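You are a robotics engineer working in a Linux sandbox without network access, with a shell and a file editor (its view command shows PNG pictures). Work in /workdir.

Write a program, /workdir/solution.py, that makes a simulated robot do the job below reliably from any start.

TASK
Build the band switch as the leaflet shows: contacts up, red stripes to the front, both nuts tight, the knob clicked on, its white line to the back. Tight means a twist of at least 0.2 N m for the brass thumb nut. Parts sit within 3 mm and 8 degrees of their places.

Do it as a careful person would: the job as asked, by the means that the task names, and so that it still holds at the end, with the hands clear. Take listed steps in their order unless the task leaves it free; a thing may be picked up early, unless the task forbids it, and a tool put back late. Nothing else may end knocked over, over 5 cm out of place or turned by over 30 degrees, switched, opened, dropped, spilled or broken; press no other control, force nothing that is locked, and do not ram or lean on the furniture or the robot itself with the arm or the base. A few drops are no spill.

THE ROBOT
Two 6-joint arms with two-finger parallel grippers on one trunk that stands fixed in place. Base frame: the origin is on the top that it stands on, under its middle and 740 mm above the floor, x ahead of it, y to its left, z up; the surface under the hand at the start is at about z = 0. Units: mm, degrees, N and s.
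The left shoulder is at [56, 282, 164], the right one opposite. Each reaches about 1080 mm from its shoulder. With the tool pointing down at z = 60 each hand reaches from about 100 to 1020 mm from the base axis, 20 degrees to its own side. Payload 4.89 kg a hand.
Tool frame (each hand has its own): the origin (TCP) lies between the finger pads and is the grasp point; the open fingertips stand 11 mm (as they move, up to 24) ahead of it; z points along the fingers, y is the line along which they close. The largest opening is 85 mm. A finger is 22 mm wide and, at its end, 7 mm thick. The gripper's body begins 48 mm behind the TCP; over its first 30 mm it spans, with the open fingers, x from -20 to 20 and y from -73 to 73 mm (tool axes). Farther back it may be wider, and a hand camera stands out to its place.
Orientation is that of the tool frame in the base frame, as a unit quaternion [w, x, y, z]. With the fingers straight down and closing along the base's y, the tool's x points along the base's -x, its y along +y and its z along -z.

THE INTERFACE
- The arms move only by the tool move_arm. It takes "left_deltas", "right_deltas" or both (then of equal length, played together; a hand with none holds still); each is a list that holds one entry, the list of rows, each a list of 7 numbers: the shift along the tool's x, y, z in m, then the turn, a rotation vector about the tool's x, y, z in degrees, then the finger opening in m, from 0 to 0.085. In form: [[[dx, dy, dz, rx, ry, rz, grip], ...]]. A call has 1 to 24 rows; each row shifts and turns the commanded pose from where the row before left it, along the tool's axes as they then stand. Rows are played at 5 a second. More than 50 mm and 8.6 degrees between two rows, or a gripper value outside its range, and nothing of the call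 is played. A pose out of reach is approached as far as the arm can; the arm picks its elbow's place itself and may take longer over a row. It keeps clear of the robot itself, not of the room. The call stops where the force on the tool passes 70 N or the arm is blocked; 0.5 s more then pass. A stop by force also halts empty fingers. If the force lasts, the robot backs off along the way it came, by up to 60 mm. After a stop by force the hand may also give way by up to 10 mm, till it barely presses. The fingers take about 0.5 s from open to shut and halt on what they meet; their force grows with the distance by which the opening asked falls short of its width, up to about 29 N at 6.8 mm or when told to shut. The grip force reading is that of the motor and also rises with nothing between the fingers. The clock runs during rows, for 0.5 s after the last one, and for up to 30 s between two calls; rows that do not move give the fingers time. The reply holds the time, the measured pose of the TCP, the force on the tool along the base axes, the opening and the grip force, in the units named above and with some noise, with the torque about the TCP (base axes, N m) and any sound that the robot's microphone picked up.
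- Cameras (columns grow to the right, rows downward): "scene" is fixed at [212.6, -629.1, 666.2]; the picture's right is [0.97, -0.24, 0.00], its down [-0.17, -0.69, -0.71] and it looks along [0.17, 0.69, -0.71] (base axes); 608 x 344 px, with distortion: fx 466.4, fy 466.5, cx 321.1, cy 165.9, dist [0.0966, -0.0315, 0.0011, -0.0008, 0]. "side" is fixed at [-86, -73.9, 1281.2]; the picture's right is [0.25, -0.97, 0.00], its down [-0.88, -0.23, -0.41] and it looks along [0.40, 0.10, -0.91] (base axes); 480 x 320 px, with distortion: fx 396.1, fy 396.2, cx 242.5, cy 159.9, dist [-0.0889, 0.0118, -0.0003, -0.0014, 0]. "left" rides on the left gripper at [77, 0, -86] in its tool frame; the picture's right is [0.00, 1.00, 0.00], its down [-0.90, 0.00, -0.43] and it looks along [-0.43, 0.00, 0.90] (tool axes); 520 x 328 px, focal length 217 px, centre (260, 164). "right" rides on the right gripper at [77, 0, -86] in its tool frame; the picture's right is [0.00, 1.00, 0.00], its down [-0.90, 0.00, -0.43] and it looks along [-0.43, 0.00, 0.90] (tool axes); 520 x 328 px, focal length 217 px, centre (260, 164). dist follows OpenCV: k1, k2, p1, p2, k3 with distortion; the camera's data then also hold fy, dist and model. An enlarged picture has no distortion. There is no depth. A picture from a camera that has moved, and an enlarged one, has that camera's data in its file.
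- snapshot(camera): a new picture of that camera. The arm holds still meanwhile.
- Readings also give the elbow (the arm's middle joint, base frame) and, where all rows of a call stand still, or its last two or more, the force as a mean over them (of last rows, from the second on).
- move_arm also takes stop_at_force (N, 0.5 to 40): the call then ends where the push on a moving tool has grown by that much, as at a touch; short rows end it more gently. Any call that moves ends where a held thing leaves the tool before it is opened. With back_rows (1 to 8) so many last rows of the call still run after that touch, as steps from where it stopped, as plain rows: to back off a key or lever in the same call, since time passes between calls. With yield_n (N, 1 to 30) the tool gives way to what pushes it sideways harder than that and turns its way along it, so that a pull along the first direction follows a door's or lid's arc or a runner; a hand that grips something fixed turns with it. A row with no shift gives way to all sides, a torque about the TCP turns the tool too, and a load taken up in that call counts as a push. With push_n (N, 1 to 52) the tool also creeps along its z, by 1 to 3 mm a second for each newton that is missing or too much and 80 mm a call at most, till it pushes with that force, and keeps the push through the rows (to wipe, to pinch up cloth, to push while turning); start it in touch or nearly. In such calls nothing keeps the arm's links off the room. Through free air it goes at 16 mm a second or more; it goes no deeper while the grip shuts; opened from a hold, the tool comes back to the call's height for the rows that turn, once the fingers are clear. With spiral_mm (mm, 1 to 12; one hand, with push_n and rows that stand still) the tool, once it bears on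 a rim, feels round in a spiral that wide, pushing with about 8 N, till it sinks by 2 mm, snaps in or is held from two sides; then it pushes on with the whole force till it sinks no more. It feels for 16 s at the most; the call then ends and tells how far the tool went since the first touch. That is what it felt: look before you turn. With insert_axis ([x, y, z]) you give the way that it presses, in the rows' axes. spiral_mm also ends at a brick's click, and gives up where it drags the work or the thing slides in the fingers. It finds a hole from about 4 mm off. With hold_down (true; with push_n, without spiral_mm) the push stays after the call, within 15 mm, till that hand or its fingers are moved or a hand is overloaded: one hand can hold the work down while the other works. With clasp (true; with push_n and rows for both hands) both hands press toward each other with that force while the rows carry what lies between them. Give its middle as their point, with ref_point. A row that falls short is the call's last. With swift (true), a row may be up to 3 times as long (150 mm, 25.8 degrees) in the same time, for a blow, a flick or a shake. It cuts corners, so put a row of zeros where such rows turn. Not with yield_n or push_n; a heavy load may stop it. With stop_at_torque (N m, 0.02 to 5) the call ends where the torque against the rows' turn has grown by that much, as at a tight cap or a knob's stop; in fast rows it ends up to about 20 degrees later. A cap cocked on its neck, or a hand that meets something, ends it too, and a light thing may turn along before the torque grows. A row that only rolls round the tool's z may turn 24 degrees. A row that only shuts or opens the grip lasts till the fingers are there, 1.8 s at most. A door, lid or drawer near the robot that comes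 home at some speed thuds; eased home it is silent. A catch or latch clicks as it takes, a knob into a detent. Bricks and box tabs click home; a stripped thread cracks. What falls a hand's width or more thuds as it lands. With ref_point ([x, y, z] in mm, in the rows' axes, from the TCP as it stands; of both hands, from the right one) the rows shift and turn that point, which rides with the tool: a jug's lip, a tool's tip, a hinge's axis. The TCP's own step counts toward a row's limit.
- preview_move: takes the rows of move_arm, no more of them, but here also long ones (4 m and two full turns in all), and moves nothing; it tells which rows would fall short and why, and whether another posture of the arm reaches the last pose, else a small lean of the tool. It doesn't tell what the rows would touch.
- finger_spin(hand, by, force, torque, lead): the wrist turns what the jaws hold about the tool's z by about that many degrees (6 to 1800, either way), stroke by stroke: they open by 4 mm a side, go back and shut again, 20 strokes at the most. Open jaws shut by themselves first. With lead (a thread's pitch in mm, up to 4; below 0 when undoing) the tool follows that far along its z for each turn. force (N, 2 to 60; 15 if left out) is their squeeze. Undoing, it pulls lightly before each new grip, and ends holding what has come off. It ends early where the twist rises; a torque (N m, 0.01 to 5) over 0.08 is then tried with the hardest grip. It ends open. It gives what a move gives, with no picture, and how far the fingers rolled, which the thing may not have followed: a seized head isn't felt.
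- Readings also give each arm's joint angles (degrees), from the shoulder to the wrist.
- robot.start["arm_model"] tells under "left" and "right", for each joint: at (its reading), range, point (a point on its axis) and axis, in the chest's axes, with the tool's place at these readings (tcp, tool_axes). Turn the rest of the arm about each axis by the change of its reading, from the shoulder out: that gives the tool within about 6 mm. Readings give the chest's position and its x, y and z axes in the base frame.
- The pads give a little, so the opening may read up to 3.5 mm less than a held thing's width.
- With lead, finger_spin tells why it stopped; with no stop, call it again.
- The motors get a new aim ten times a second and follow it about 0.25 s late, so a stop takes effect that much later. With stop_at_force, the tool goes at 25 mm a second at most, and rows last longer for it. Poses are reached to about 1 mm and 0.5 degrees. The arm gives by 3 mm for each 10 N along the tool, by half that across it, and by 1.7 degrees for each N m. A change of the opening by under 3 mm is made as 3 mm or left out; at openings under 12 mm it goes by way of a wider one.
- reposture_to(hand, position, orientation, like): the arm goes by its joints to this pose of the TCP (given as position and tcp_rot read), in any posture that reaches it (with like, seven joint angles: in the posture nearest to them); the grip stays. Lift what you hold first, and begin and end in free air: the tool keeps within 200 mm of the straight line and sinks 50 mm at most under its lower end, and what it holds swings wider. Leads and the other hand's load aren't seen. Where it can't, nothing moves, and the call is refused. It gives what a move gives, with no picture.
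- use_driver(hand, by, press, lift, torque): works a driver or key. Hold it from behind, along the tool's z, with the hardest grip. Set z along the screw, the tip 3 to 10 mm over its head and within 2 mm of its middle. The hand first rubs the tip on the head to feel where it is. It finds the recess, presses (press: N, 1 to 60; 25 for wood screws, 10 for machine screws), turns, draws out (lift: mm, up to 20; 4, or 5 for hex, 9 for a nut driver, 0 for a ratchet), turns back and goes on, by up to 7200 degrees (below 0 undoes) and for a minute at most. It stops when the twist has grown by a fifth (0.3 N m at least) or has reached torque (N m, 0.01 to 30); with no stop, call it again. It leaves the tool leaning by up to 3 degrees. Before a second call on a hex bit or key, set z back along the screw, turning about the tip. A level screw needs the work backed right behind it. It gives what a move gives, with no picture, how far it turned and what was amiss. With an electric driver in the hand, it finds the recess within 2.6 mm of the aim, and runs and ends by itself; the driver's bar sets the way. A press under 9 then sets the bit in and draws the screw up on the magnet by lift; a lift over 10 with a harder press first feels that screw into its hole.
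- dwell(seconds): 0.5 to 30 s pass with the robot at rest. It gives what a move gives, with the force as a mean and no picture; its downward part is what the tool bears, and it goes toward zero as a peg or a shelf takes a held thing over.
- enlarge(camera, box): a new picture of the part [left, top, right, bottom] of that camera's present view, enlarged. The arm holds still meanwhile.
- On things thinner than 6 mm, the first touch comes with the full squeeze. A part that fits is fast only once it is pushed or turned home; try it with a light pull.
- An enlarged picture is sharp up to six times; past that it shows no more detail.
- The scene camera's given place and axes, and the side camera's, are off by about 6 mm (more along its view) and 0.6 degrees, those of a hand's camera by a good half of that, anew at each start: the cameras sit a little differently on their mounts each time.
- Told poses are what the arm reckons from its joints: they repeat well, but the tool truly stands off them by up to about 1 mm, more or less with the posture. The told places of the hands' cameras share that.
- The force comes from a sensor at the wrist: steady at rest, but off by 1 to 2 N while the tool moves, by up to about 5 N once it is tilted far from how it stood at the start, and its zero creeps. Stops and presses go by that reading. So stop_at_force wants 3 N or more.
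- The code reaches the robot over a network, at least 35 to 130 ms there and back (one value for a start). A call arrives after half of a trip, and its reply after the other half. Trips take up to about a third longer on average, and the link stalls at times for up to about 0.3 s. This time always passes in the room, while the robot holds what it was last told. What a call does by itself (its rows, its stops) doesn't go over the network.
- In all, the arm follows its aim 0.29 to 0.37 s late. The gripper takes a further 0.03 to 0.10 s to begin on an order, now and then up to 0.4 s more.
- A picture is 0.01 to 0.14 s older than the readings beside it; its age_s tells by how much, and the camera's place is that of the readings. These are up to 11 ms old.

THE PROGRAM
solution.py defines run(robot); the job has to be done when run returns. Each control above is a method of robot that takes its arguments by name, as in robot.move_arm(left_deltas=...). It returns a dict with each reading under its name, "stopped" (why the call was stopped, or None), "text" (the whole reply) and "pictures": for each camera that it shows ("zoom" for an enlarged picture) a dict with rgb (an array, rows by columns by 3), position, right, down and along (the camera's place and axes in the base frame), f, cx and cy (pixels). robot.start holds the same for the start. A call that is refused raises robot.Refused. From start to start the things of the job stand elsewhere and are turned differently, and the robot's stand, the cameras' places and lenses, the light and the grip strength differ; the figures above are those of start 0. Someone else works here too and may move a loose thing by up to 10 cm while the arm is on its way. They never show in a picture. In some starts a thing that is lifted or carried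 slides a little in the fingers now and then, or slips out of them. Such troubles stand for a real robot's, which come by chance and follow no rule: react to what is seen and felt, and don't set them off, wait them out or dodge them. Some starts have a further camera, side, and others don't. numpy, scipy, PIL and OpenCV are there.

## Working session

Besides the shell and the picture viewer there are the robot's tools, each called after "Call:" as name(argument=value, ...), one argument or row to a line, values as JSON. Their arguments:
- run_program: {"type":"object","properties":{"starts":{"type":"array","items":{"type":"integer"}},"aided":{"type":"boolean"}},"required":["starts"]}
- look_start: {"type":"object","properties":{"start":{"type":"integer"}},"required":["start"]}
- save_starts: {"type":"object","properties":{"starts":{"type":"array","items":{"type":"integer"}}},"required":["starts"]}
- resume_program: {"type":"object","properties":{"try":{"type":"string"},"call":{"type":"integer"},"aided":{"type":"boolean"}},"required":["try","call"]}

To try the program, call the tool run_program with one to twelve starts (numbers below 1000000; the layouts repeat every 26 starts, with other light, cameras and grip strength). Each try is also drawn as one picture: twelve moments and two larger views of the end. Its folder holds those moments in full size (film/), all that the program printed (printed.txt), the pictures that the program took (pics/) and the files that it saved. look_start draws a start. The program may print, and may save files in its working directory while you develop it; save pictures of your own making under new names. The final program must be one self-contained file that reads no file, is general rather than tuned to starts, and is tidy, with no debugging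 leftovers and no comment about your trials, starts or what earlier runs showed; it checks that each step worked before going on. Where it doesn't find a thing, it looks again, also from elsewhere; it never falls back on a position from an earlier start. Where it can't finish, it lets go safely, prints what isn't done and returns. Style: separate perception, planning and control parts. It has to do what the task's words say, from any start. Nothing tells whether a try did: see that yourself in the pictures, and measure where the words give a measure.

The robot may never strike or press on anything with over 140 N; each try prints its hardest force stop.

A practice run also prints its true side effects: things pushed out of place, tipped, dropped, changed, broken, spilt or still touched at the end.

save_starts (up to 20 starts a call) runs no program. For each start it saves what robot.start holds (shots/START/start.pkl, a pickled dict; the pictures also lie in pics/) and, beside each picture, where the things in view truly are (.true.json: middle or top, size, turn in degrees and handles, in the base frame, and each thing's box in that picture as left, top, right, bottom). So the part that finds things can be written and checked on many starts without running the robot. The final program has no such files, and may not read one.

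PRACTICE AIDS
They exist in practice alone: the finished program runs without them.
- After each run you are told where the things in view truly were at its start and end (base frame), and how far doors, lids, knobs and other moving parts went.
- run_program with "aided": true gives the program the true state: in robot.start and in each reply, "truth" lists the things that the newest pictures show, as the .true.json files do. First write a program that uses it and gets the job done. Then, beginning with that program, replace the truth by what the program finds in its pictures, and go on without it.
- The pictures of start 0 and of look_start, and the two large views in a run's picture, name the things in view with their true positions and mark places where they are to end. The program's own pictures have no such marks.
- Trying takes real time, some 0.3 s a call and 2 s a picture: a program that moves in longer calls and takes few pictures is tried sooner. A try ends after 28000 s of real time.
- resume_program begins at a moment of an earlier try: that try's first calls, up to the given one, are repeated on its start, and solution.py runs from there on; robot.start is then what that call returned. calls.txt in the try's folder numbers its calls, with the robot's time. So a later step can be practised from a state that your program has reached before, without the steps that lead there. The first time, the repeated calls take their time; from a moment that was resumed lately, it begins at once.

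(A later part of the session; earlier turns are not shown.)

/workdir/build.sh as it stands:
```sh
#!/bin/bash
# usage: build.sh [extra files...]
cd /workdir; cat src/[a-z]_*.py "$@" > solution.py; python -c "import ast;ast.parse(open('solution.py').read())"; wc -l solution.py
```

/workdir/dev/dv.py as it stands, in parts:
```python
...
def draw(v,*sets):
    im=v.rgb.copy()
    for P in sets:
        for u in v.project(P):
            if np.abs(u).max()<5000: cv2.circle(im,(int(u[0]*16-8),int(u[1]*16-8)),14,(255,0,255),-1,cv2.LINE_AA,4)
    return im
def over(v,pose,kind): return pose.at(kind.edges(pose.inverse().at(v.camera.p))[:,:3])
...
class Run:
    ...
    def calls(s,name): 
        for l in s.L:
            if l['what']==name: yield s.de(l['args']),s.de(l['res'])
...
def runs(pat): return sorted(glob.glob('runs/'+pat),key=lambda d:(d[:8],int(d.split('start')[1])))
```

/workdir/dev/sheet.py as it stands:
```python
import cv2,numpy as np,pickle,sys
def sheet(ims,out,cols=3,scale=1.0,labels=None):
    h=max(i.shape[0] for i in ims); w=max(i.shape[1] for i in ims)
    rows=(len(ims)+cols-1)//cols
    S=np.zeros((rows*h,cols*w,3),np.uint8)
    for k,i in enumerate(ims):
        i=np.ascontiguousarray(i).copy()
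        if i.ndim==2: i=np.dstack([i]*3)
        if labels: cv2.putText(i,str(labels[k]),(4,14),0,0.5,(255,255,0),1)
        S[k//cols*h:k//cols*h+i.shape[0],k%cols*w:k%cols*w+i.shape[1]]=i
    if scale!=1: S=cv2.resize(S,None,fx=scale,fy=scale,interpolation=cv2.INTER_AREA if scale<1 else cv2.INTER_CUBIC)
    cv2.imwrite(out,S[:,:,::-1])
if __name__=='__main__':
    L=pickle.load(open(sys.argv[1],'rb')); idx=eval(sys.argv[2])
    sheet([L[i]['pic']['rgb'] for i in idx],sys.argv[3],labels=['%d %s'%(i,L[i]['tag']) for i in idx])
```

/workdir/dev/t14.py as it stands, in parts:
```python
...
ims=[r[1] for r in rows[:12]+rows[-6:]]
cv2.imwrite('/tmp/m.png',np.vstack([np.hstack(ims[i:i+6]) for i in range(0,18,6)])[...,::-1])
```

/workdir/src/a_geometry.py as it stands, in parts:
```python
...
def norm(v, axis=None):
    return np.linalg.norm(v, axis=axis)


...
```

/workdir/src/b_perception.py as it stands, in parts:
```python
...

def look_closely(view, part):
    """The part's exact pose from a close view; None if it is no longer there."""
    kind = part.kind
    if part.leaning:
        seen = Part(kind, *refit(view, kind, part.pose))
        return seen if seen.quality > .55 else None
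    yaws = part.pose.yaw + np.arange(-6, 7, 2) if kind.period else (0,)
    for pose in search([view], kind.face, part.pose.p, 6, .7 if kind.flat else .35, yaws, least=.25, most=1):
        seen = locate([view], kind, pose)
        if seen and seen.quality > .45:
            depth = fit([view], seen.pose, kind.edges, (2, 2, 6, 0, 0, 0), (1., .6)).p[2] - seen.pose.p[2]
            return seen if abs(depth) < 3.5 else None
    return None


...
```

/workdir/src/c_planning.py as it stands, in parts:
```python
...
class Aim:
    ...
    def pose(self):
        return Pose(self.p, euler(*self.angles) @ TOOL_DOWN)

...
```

Call:
run_program(
  starts=[100,102,103,106,107,108],
  aided=true,
)

```text
start 100: the program ran to its end; ended at 1187 s after 1204 calls; force stops 0; side effects: none; picture: runs/035_start100/film.png
truly, at the start (base frame, mm): white wafer middle [306.0, 308.0, 21.0], turned -87.0 degrees; brown wafer middle [218.0, 304.0, 21.0], turned -87.0 degrees; blue dial plate middle [393.0, 312.0, 20.0], turned -87.0 degrees; long white spacer middle [443.0, -94.0, 18.0], turned -92.0 degrees; short brass spacer middle [441.0, -144.0, 15.0], turned -92.0 degrees; long white spacer middle [440.0, -194.0, 18.0], turned -92.0 degrees; long white spacer middle [388.0, -92.0, 18.0], turned -92.0 degrees; short brass spacer middle [386.0, -142.0, 15.0], turned -92.0 degrees; long white spacer middle [385.0, -192.0, 18.0], turned -92.0 degrees; brass thumb nut middle [387.0, 24.0, 7.0], turned -80.0 degrees; brass thumb nut middle [198.0, -140.0, 7.0], turned -100.0 degrees; pointer knob middle [204.0, -83.0, 11.0], turned -81.0 degrees; leaflet middle [629.0, 50.0, 133.0], turned -90.0 degrees; switch part carton middle [670.0, 520.0, 35.0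], turned -85.0 degrees; peg board middle [414.0, -143.0, 9.0], turned -92.0 degrees; wafer rest middle [306.0, 308.0, 9.0], turned -87.0 degrees
truly, at the end (base frame, mm): white wafer middle [306.0, 308.0, 21.0], turned -87.0 degrees; brown wafer middle [218.0, 304.0, 21.0], turned -87.0 degrees; blue dial plate middle [393.0, 312.0, 20.0], turned -87.0 degrees; long white spacer middle [300.0, 11.0, 38.0], turned -93.0 degrees; short brass spacer middle [301.0, 11.0, 21.0], turned -92.0 degrees; long white spacer middle [339.0, -47.0, 10.0], turned -96.0 degrees; long white spacer middle [300.0, 91.0, 24.0], turned -51.0 degrees; short brass spacer middle [323.0, -8.0, 20.0], turned -95.0 degrees; long white spacer middle [345.0, -137.0, 7.0], turned 92.0 degrees; brass thumb nut middle [300.0, 11.0, 92.0], turned -97.0 degrees; brass thumb nut middle [300.0, 91.0, 92.0], turned -66.0 degrees; pointer knob middle [209.0, 11.0, 15.0], turned 127.0 degrees; peg board middle [414.0, -143.0, 9.0], turned -92.0 degrees
DROPPED short brass spacer 6 of 9
Looking again: x.
DROPPED short brass spacer 7 of 16
Looking again: x.
Looking again: the short brass spacer is no longer where it was.
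Looking again: the short brass spacer is no longer where it was.
Looking again: the short brass spacer is no longer where it was.
Looking again: the short brass spacer is no longer where it was.
Looking again: the short brass spacer is no longer where it was.
Looking again: the short brass spacer is no longer where it was.
Looking again: the short brass spacer is no longer where it was.
FAILED the short brass spacer on the left rod could not be set in
Looking again: the long white spacer is no longer where it was.
DROPPED long white spacer 8 of 11
Looking again: x.
Looking again: the long white spacer is no longer where it was.
DROPPED long white spacer 5 of 12
Looking again: x.
DROPPED thumb nut 4 of 9
Looking again: x.
DROPPED thumb nut 3 of 12
Looking again: x.
DROPPED knob 6 of 9
Looking again: x.
Looking again: no knob was found.
Looking again: no knob was found.
Looking again: the knob is no longer where it was.
Looking again: the knob is no longer where it was.
Looking again: no knob was found.
Looking again: the knob is no longer where it was.
Looking again: the knob is no longer where it was.
FAILED the knob could not be set in
The band switch is built.

start 102: the program ran to its end; ended at 1271 s after 1540 calls; force stops 0; side effects: none; picture: runs/035_start102/film.png
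truly, at the start (base frame, mm): white wafer middle [292.0, 269.0, 21.0], turned -111.0 degrees; brown wafer middle [210.0, 301.0, 21.0], turned -111.0 degrees; blue dial plate middle [374.0, 237.0, 20.0], turned -111.0 degrees; long white spacer middle [434.0, -108.0, 18.0], turned -93.0 degrees; short brass spacer middle [431.0, -158.0, 15.0], turned -93.0 degrees; long white spacer middle [429.0, -208.0, 18.0], turned -93.0 degrees; long white spacer middle [379.0, -106.0, 18.0], turned -93.0 degrees; short brass spacer middle [377.0, -156.0, 15.0], turned -93.0 degrees; long white spacer middle [374.0, -206.0, 18.0], turned -93.0 degrees; brass thumb nut middle [240.0, -129.0, 7.0], turned -65.0 degrees; brass thumb nut middle [181.0, -97.0, 7.0], turned -118.0 degrees; pointer knob middle [242.0, -242.0, 11.0], turned -92.0 degrees; leaflet middle [625.0, 38.0, 133.0], turned -91.0 degrees; peg board middle [404.0, -157.0, 9.0], turned -93.0 degrees; wafer rest middle [292.0, 269.0, 9.0], turned -111.0 degrees; switch frame middle [300.0, 50.0, 55.0], turned -90.0 degrees
truly, at the end (base frame, mm): white wafer middle [292.0, 269.0, 21.0], turned -111.0 degrees; brown wafer middle [210.0, 301.0, 21.0], turned -111.0 degrees; blue dial plate middle [374.0, 237.0, 20.0], turned -111.0 degrees; long white spacer middle [359.0, -40.0, 10.0], turned -101.0 degrees; short brass spacer middle [302.0, -10.0, 19.0], turned -82.0 degrees; long white spacer middle [300.0, 10.0, 38.0], turned -77.0 degrees; long white spacer middle [300.0, 90.0, 24.0], turned -62.0 degrees; short brass spacer middle [300.0, 10.0, 21.0], turned -93.0 degrees; long white spacer middle [308.0, 66.0, 24.0], turned -100.0 degrees; brass thumb nut middle [300.0, 10.0, 92.0], turned -95.0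 degrees; brass thumb nut middle [243.0, -19.0, 12.0], turned -59.0 degrees; pointer knob middle [300.0, 50.0, 99.0], turned -90.0 degrees; peg board middle [404.0, -157.0, 9.0], turned -93.0 degrees
DROPPED short brass spacer 8 of 10
Looking again: x.
Looking again: the short brass spacer is no longer where it was.
Looking again: the short brass spacer is no longer where it was.
Looking again: the short brass spacer is no longer where it was.
Looking again: the short brass spacer is no longer where it was.
Looking again: the short brass spacer is no longer where it was.
Looking again: the short brass spacer is no longer where it was.
Looking again: the short brass spacer is no longer where it was.
Looking again: the short brass spacer is no longer where it was.
FAILED the short brass spacer on the left rod could not be set in
Looking again: the long white spacer is no longer where it was.
DROPPED long white spacer 6 of 9
Looking again: x.
DROPPED long white spacer 10 of 12
Looking again: x.
DROPPED thumb nut 6 of 8
Looking again: x.
Looking again: no thumb nut was found.
Looking again: no thumb nut was found.
Looking again: the thumb nut is no longer where it was.
Looking again: no thumb nut was found.
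Looking again: no thumb nut was found.
Looking again: the thumb nut is no longer where it was.
Looking again: the thumb nut is no longer where it was.
Looking again: no thumb nut was found.
FAILED the thumb nut on the left rod could not be set in
DROPPED knob 5 of 12
Looking again: x.
The band switch is built.

start 103: the program ran to its end; ended at 1566 s after 1887 calls; force stops 0; side effects: none; picture: runs/035_start103/film.png
truly, at the start (base frame, mm): white wafer middle [322.0, 297.0, 21.0], turned -77.0 degrees; brown wafer middle [236.0, 277.0, 21.0], turned -77.0 degrees; blue dial plate middle [407.0, 317.0, 20.0], turned -77.0 degrees; long white spacer middle [462.0, -166.0, 18.0], turned -112.0 degrees; short brass spacer middle [443.0, -212.0, 15.0], turned -112.0 degrees; long white spacer middle [425.0, -258.0, 18.0], turned -112.0 degrees; long white spacer middle [411.0, -145.0, 18.0], turned -112.0 degrees; short brass spacer middle [393.0, -191.0, 15.0], turned -112.0 degrees; long white spacer middle [374.0, -238.0, 18.0], turned -112.0 degrees; brass thumb nut middle [266.0, -89.0, 7.0], turned -54.0 degrees; brass thumb nut middle [240.0, -138.0, 7.0], turned -90.0 degrees; pointer knob middle [296.0, -196.0, 11.0], turned -56.0 degrees; leaflet middle [627.0, 74.0, 133.0], turned -90.0 degrees; peg board middle [418.0, -202.0, 9.0], turned -112.0 degrees; switch frame middle [300.0, 50.0, 55.0], turned -90.0 degrees; wafer rest middle [322.0, 297.0, 9.0], turned -77.0 degrees
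truly, at the end (base frame, mm): white wafer middle [322.0, 297.0, 21.0], turned -77.0 degrees; brown wafer middle [236.0, 277.0, 21.0], turned -77.0 degrees; blue dial plate middle [407.0, 317.0, 20.0], turned -77.0 degrees; long white spacer middle [441.0, -140.0, 18.0], turned -109.0 degrees; short brass spacer middle [328.0, 41.0, 21.0], turned 112.0 degrees; long white spacer middle [300.0, 11.0, 38.0], turned -116.0 degrees; long white spacer middle [414.0, -144.0, 18.0], turned -113.0 degrees; short brass spacer middle [301.0, 10.0, 21.0], turned -112.0 degrees; long white spacer middle [300.0, 90.0, 24.0], turned -121.0 degrees; brass thumb nut middle [129.0, -16.0, 7.0], turned -113.0 degrees; brass thumb nut middle [300.0, 10.0, 54.0], turned -50.0 degrees; pointer knob middle [301.0, 29.0, 68.0], turned -73.0 degrees; peg board middle [420.0, -201.0, 9.0], turned -113.0 degrees
DROPPED short brass spacer 10 of 11
Looking again: x.
Looking again: something is in the way of the fingers at the fallen short brass spacer.
Looking again: the fallen short brass spacer is no longer where it was.
Looking again: the fallen short brass spacer is no longer where it was.
DROPPED short brass spacer 6 of 9
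Looking again: x.
Looking again: the short brass spacer is no longer where it was.
Looking again: the short brass spacer is no longer where it was.
Looking again: the short brass spacer is no longer where it was.
FAILED the short brass spacer on the left rod could not be set in
DROPPED long white spacer 4 of 11
Looking again: x.
DROPPED long white spacer 5 of 13
Looking again: x.
DROPPED thumb nut 5 of 7
Looking again: x.
Looking again: the right hand did not arrive (stopped in row 4 (right hand): the held thing left the tool; the commanded pose is now the measured one).
Looking again: the thumb nut is no longer where it was.
Looking again: the thumb nut is no longer where it was.
Looking again: the thumb nut is no longer where it was.
Looking again: the thumb nut is no longer where it was.
Looking again: the thumb nut is no longer where it was.
Looking again: the thumb nut is no longer where it was.
Looking again: the thumb nut is no longer where it was.
Looking again: the thumb nut is no longer where it was.
Looking again: the thumb nut is no longer where it was.
Looking again: the thumb nut is no longer where it was.
Looking again: the thumb nut is no longer where it was.
FAILED the thumb nut on the left rod could not be set in
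DROPPED knob 10 of 11
Looking again: x.
Looking again: no knob was found.
Looking again: no knob was found.
Looking again: no knob was found.
Looking again: no knob was found.
Looking again: no knob was found.
Looking again: no knob was found.
Looking again: no knob was found.
FAILED the knob could not be set in
The band switch is built.

start 106: the program ran to its end; ended at 1219 s after 1228 calls; force stops 0; side effects: none; picture: runs/035_start106/film.png
truly, at the start (base frame, mm): white wafer middle [330.0, 276.0, 21.0], turned -104.0 degrees; brown wafer middle [244.0, 296.0, 21.0], turned -104.0 degrees; blue dial plate middle [416.0, 255.0, 20.0], turned -104.0 degrees; long white spacer middle [445.0, -58.0, 18.0], turned -73.0 degrees; short brass spacer middle [460.0, -106.0, 15.0], turned -73.0 degrees; long white spacer middle [475.0, -154.0, 18.0], turned -73.0 degrees; long white spacer middle [392.0, -75.0, 18.0], turned -73.0 degrees; short brass spacer middle [407.0, -122.0, 15.0], turned -73.0 degrees; long white spacer middle [422.0, -170.0, 18.0], turned -73.0 degrees; brass thumb nut middle [275.0, -70.0, 7.0], turned -94.0 degrees; brass thumb nut middle [212.0, -166.0, 7.0], turned -96.0 degrees; pointer knob middle [292.0, -220.0, 11.0], turned -78.0 degrees; switch part carton middle [670.0, 520.0, 35.0], turned -85.0 degrees; leaflet middle [634.0, 50.0, 133.0], turned -90.0 degrees; peg board middle [434.0, -114.0, 9.0], turned -73.0 degrees; wafer rest middle [330.0, 276.0, 9.0], turned -104.0 degrees
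truly, at the end (base frame, mm): white wafer middle [330.0, 276.0, 21.0], turned -104.0 degrees; brown wafer middle [244.0, 296.0, 21.0], turned -104.0 degrees; blue dial plate middle [416.0, 255.0, 20.0], turned -104.0 degrees; long white spacer middle [301.0, 10.0, 38.0], turned -62.0 degrees; short brass spacer middle [300.0, 91.0, 21.0], turned 68.0 degrees; long white spacer middle [423.0, -87.0, 18.0], turned -73.0 degrees; long white spacer middle [392.0, -75.0, 18.0], turned -73.0 degrees; short brass spacer middle [300.0, 11.0, 21.0], turned -68.0 degrees; long white spacer middle [300.0, 91.0, 38.0], turned -59.0 degrees; brass thumb nut middle [218.0, -6.0, 7.0], turned -19.0 degrees; brass thumb nut middle [301.0, 10.0, 92.0], turned -125.0 degrees; pointer knob middle [286.0, -211.0, 15.0], turned 103.0 degrees; peg board middle [433.0, -114.0, 9.0], turned -73.0 degrees
DROPPED short brass spacer 6 of 9
Looking again: x.
DROPPED short brass spacer 5 of 23
Looking again: x.
DROPPED long white spacer 4 of 10
Looking again: x.
DROPPED long white spacer 5 of 12
Looking again: x.
DROPPED thumb nut 4 of 7
Looking again: x.
DROPPED thumb nut 6 of 10
Looking again: x.
Looking again: the thumb nut is no longer where it was.
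Looking again: the thumb nut is no longer where it was.
Looking again: the thumb nut is no longer where it was.
Looking again: the thumb nut is no longer where it was.
Looking again: the thumb nut is no longer where it was.
Looking again: the thumb nut is no longer where it was.
Looking again: the thumb nut is no longer where it was.
FAILED the thumb nut on the left rod could not be set in
DROPPED knob 8 of 11
Looking again: x.
Looking again: no knob was found.
Looking again: no knob was found.
Looking again: no knob was found.
Looking again: no knob was found.
Looking again: the knob is no longer where it was.
Looking again: no knob was found.
Looking again: no knob was found.
FAILED the knob could not be set in
The band switch is built.

start 107: the program ran to its end; ended at 1620 s after 1995 calls; force stops 0; side effects: none; picture: runs/035_start107/film.png
truly, at the start (base frame, mm): white wafer middle [260.0, 225.0, 21.0], turned -109.0 degrees; brown wafer middle [177.0, 254.0, 21.0], turned -109.0 degrees; blue dial plate middle [344.0, 196.0, 20.0], turned -109.0 degrees; long white spacer middle [437.0, -88.0, 18.0], turned -88.0 degrees; short brass spacer middle [438.0, -138.0, 15.0], turned -88.0 degrees; long white spacer middle [440.0, -188.0, 18.0], turned -88.0 degrees; long white spacer middle [382.0, -90.0, 18.0], turned -88.0 degrees; short brass spacer middle [383.0, -140.0, 15.0], turned -88.0 degrees; long white spacer middle [385.0, -190.0, 18.0], turned -88.0 degrees; brass thumb nut middle [205.0, -6.0, 7.0], turned -54.0 degrees; brass thumb nut middle [252.0, -154.0, 7.0], turned -105.0 degrees; pointer knob middle [319.0, -244.0, 11.0], turned -111.0 degrees; leaflet middle [623.0, 3.0, 133.0], turned -90.0 degrees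; peg board middle [411.0, -139.0, 9.0], turned -88.0 degrees; switch part carton middle [670.0, 520.0, 35.0], turned -85.0 degrees; wafer rest middle [260.0, 225.0, 9.0], turned -109.0 degrees
truly, at the end (base frame, mm): white wafer middle [260.0, 225.0, 21.0], turned -109.0 degrees; brown wafer middle [177.0, 254.0, 21.0], turned -109.0 degrees; blue dial plate middle [344.0, 196.0, 20.0], turned -109.0 degrees; long white spacer middle [339.0, -104.0, 7.0], turned -17.0 degrees; short brass spacer middle [299.0, 10.0, 21.0], turned -89.0 degrees; long white spacer middle [299.0, 10.0, 38.0], turned -81.0 degrees; long white spacer middle [300.0, 90.0, 24.0], turned -63.0 degrees; short brass spacer middle [325.0, -85.0, 7.0], turned -45.0 degrees; long white spacer middle [368.0, -130.0, 18.0], turned -81.0 degrees; brass thumb nut middle [300.0, 10.0, 92.0], turned 21.0 degrees; brass thumb nut middle [287.0, 64.0, 26.0], turned 36.0 degrees; pointer knob middle [324.0, -259.0, 15.0], turned -171.0 degrees; peg board middle [412.0, -140.0, 9.0], turned -88.0 degrees
DROPPED short brass spacer 5 of 9
Looking again: x.
DROPPED short brass spacer 4 of 12
Looking again: x.
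Looking again: the short brass spacer is no longer where it was.
Looking again: the short brass spacer is no longer where it was.
Looking again: the short brass spacer is no longer where it was.
Looking again: the short brass spacer is no longer where it was.
Looking again: the short brass spacer is no longer where it was.
Looking again: the short brass spacer is no longer where it was.
FAILED the short brass spacer on the left rod could not be set in
DROPPED long white spacer 6 of 9
Looking again: x.
DROPPED long white spacer 5 of 12
Looking again: x.
DROPPED thumb nut 5 of 7
Looking again: x.
DROPPED thumb nut 9 of 11
Looking again: x.
Looking again: no thumb nut was found.
Looking again: no thumb nut was found.
Looking again: no thumb nut was found.
Looking again: no thumb nut was found.
Looking again: no thumb nut was found.
Looking again: no thumb nut was found.
Looking again: no thumb nut was found.
FAILED the thumb nut on the left rod could not be set in
DROPPED knob 3 of 12
Looking again: x.
Looking again: no knob was found.
Looking again: no knob was found.
Looking again: no knob was found.
Looking again: no knob was found.
Looking again: no knob was found.
Looking again: no knob was found.
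Looking again: no knob was found.
FAILED the knob could not be set in
The band switch is built.

start 108: the program ran to its end; ended at 1113 s after 1194 calls; force stops 0; side effects: none; picture: runs/035_start108/film.png
truly, at the start (base frame, mm): white wafer middle [283.0, 285.0, 21.0], turned -97.0 degrees; brown wafer middle [196.0, 295.0, 21.0], turned -97.0 degrees; blue dial plate middle [371.0, 275.0, 20.0], turned -97.0 degrees; long white spacer middle [429.0, -149.0, 18.0], turned -81.0 degrees; short brass spacer middle [438.0, -198.0, 15.0], turned -81.0 degrees; long white spacer middle [446.0, -248.0, 18.0], turned -81.0 degrees; long white spacer middle [375.0, -158.0, 18.0], turned -81.0 degrees; short brass spacer middle [383.0, -207.0, 15.0], turned -81.0 degrees; long white spacer middle [391.0, -257.0, 18.0], turned -81.0 degrees; brass thumb nut middle [218.0, -65.0, 7.0], turned -113.0 degrees; brass thumb nut middle [421.0, -87.0, 7.0], turned -123.0 degrees; pointer knob middle [279.0, -187.0, 11.0], turned -81.0 degrees; leaflet middle [623.0, 8.0, 133.0], turned -90.0 degrees; wafer rest middle [283.0, 285.0, 9.0], turned -97.0 degrees; peg board middle [410.0, -203.0, 9.0], turned -81.0 degrees; switch frame middle [300.0, 50.0, 55.0], turned -90.0 degrees
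truly, at the end (base frame, mm): white wafer middle [283.0, 285.0, 21.0], turned -97.0 degrees; brown wafer middle [196.0, 295.0, 21.0], turned -97.0 degrees; blue dial plate middle [371.0, 275.0, 20.0], turned -97.0 degrees; long white spacer middle [301.0, 10.0, 38.0], turned -76.0 degrees; long white spacer middle [370.0, -79.0, 10.0], turned -95.0 degrees; long white spacer middle [301.0, 90.0, 38.0], turned -59.0 degrees; short brass spacer middle [301.0, 10.0, 21.0], turned -79.0 degrees; long white spacer middle [392.0, -257.0, 18.0], turned -81.0 degrees; brass thumb nut middle [300.0, 90.0, 92.0], turned -97.0 degrees; brass thumb nut middle [301.0, 10.0, 92.0], turned -112.0 degrees; pointer knob middle [411.0, -116.0, 16.0], turned 82.0 degrees; peg board middle [411.0, -203.0, 9.0], turned -81.0 degrees
DROPPED short brass spacer 4 of 11
Looking again: x.
DROPPED short brass spacer 3 of 12
Looking again: x.
Looking again: the fallen short brass spacer is no longer where it was.
DROPPED long white spacer 4 of 12
Looking again: x.
DROPPED long white spacer 7 of 13
Looking again: x.
DROPPED thumb nut 6 of 8
Looking again: x.
DROPPED thumb nut 5 of 9
Looking again: x.
DROPPED knob 8 of 10
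Looking again: x.
Looking again: no knob was found.
Looking again: no knob was found.
Looking again: no knob was found.
Looking again: no knob was found.
Looking again: no knob was found.
Looking again: no knob was found.
Looking again: no knob was found.
FAILED the knob could not be set in
The band switch is built.
```

```bash
cd /workdir; cat > dev/t16.py <<'E'
from dv import *
ims=[]
for d in runs(sys.argv[1]):
    R=Run(d); seen=[]
    for a,res in R.calls('look_closely'):
        if res is None:
            v,p=a
            if any(norm(p.pose.p-q)<3 for q in seen): continue
            seen.append(p.pose.p)
            t=min(v.truth,key=lambda t:norm(np.array(t['centre'])[:2]-p.pose.p[:2]))
            print(len(ims),d[-3:],p.kind.name,p.pose.p,'q%.2f'%p.quality,'|',t['name'],t['centre'],t['tilt'])
            im=cv2.resize(draw(v,over(v,p.pose,p.kind)),(312,197),interpolation=cv2.INTER_AREA); cv2.putText(im,str(len(ims)),(5,20),0,.7,(255,255,0),2); ims.append(im)
while len(ims)%5: ims.append(ims[0]*0)
cv2.imwrite('/tmp/m.png',np.vstack([np.hstack(ims[i:i+5]) for i in range(0,len(ims),5)])[...,::-1])
E
PYTHONPATH=$PYTHONPATH:dev python dev/t16.py '035*'
```

```text
0 100 short brass spacer [216.64 304.44   8.  ] q0.61 | brown wafer [218.0, 304.0, 21.0] 0
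1 100 short brass spacer [305.03 308.47   8.  ] q0.57 | white wafer [306.0, 308.0, 21.0] 0
2 100 knob [211.34   6.53   0.  ] q0.51 | pointer knob [209.0, 11.0, 15.0] 85
3 100 knob [207.9   16.99   0.  ] q0.51 | pointer knob [209.0, 11.0, 15.0] 85
4 102 short brass spacer [290.98 268.87   8.  ] q0.58 | white wafer [292.0, 269.0, 21.0] 0
5 102 short brass spacer [208.64 299.98   8.  ] q0.63 | brown wafer [210.0, 301.0, 21.0] 0
6 102 long white spacer [290.92 268.64   0.  ] q0.66 | white wafer [292.0, 269.0, 21.0] 0
7 102 thumb nut [243.75 -18.86   0.  ] q0.55 | brass thumb nut [243.0, -19.0, 12.0] 145
8 103 fallen short brass spacer [ 409.44 -106.88    0.  ] q0.68 | short brass spacer [409.0, -106.0, 7.0] 90
9 103 short brass spacer [235.31 276.22   8.  ] q0.69 | brown wafer [236.0, 277.0, 21.0] 0
10 103 thumb nut [ 235.03 -178.86    0.  ] q0.64 | brass thumb nut [234.0, -179.0, 7.0] 180
11 103 thumb nut [129.93 -16.25   0.  ] q0.60 | brass thumb nut [129.0, -16.0, 7.0] 180
12 106 thumb nut [218.87  -7.65   0.  ] q0.64 | brass thumb nut [218.0, -6.0, 7.0] 180
13 106 knob [ 287.06 -206.16    0.  ] q0.50 | pointer knob [286.0, -211.0, 15.0] 89
14 107 short brass spacer [176.49 254.23   8.  ] q0.69 | brown wafer [177.0, 254.0, 21.0] 0
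15 107 short brass spacer [259.84 225.     8.  ] q0.56 | white wafer [260.0, 225.0, 21.0] 0
16 108 fallen short brass spacer [ 437.59 -179.51    8.  ] q0.68 | short brass spacer [438.0, -178.0, 14.0] 90
```

View /tmp/m.png

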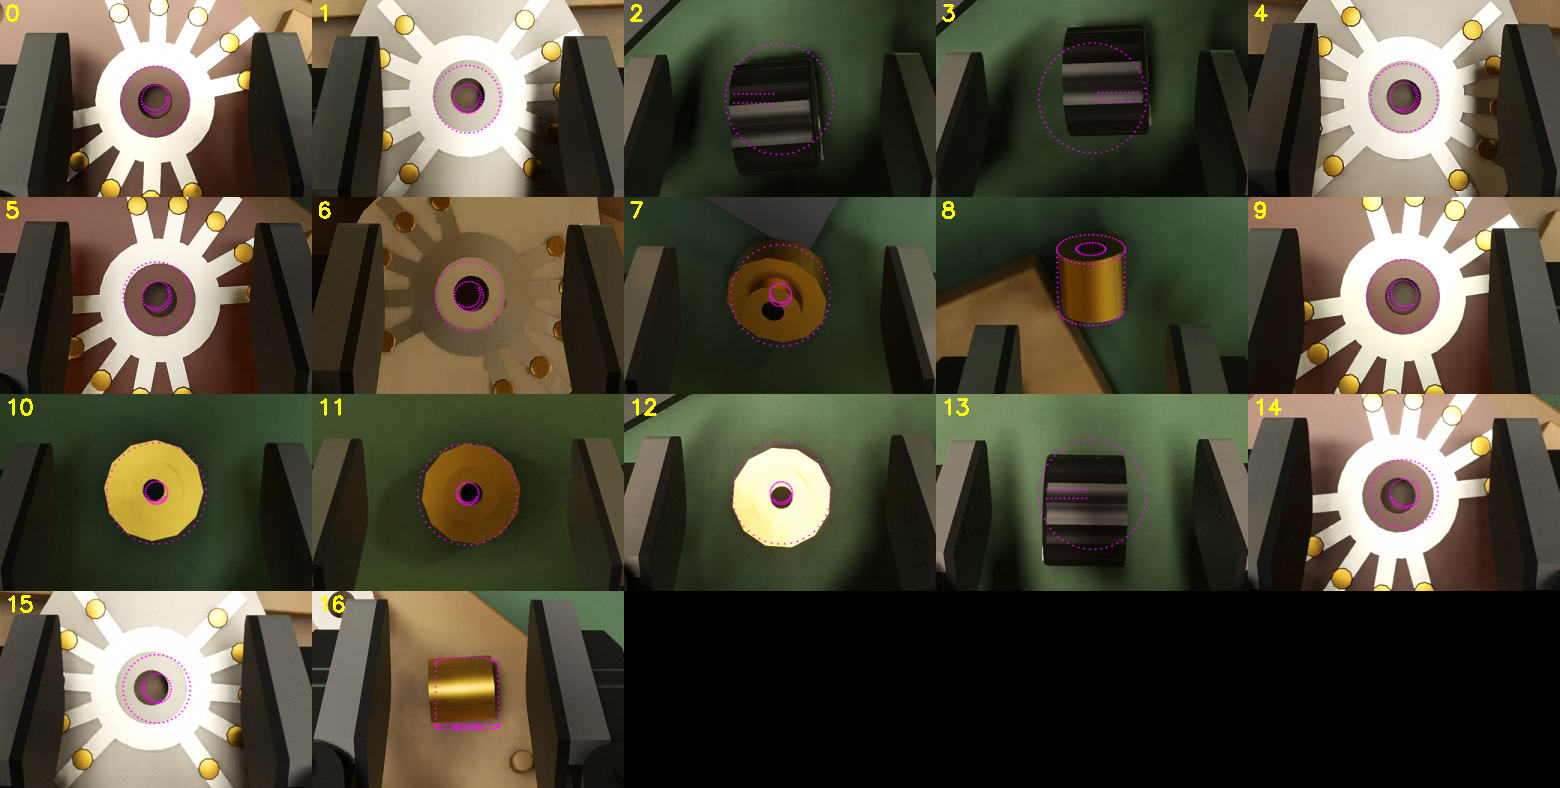

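```bash
cd /workdir; ./build.sh; awk 'length>120' solution.py; python -c "import solution"; cp solution.py solution_v2.py
```

```text
1252 solution.py
```

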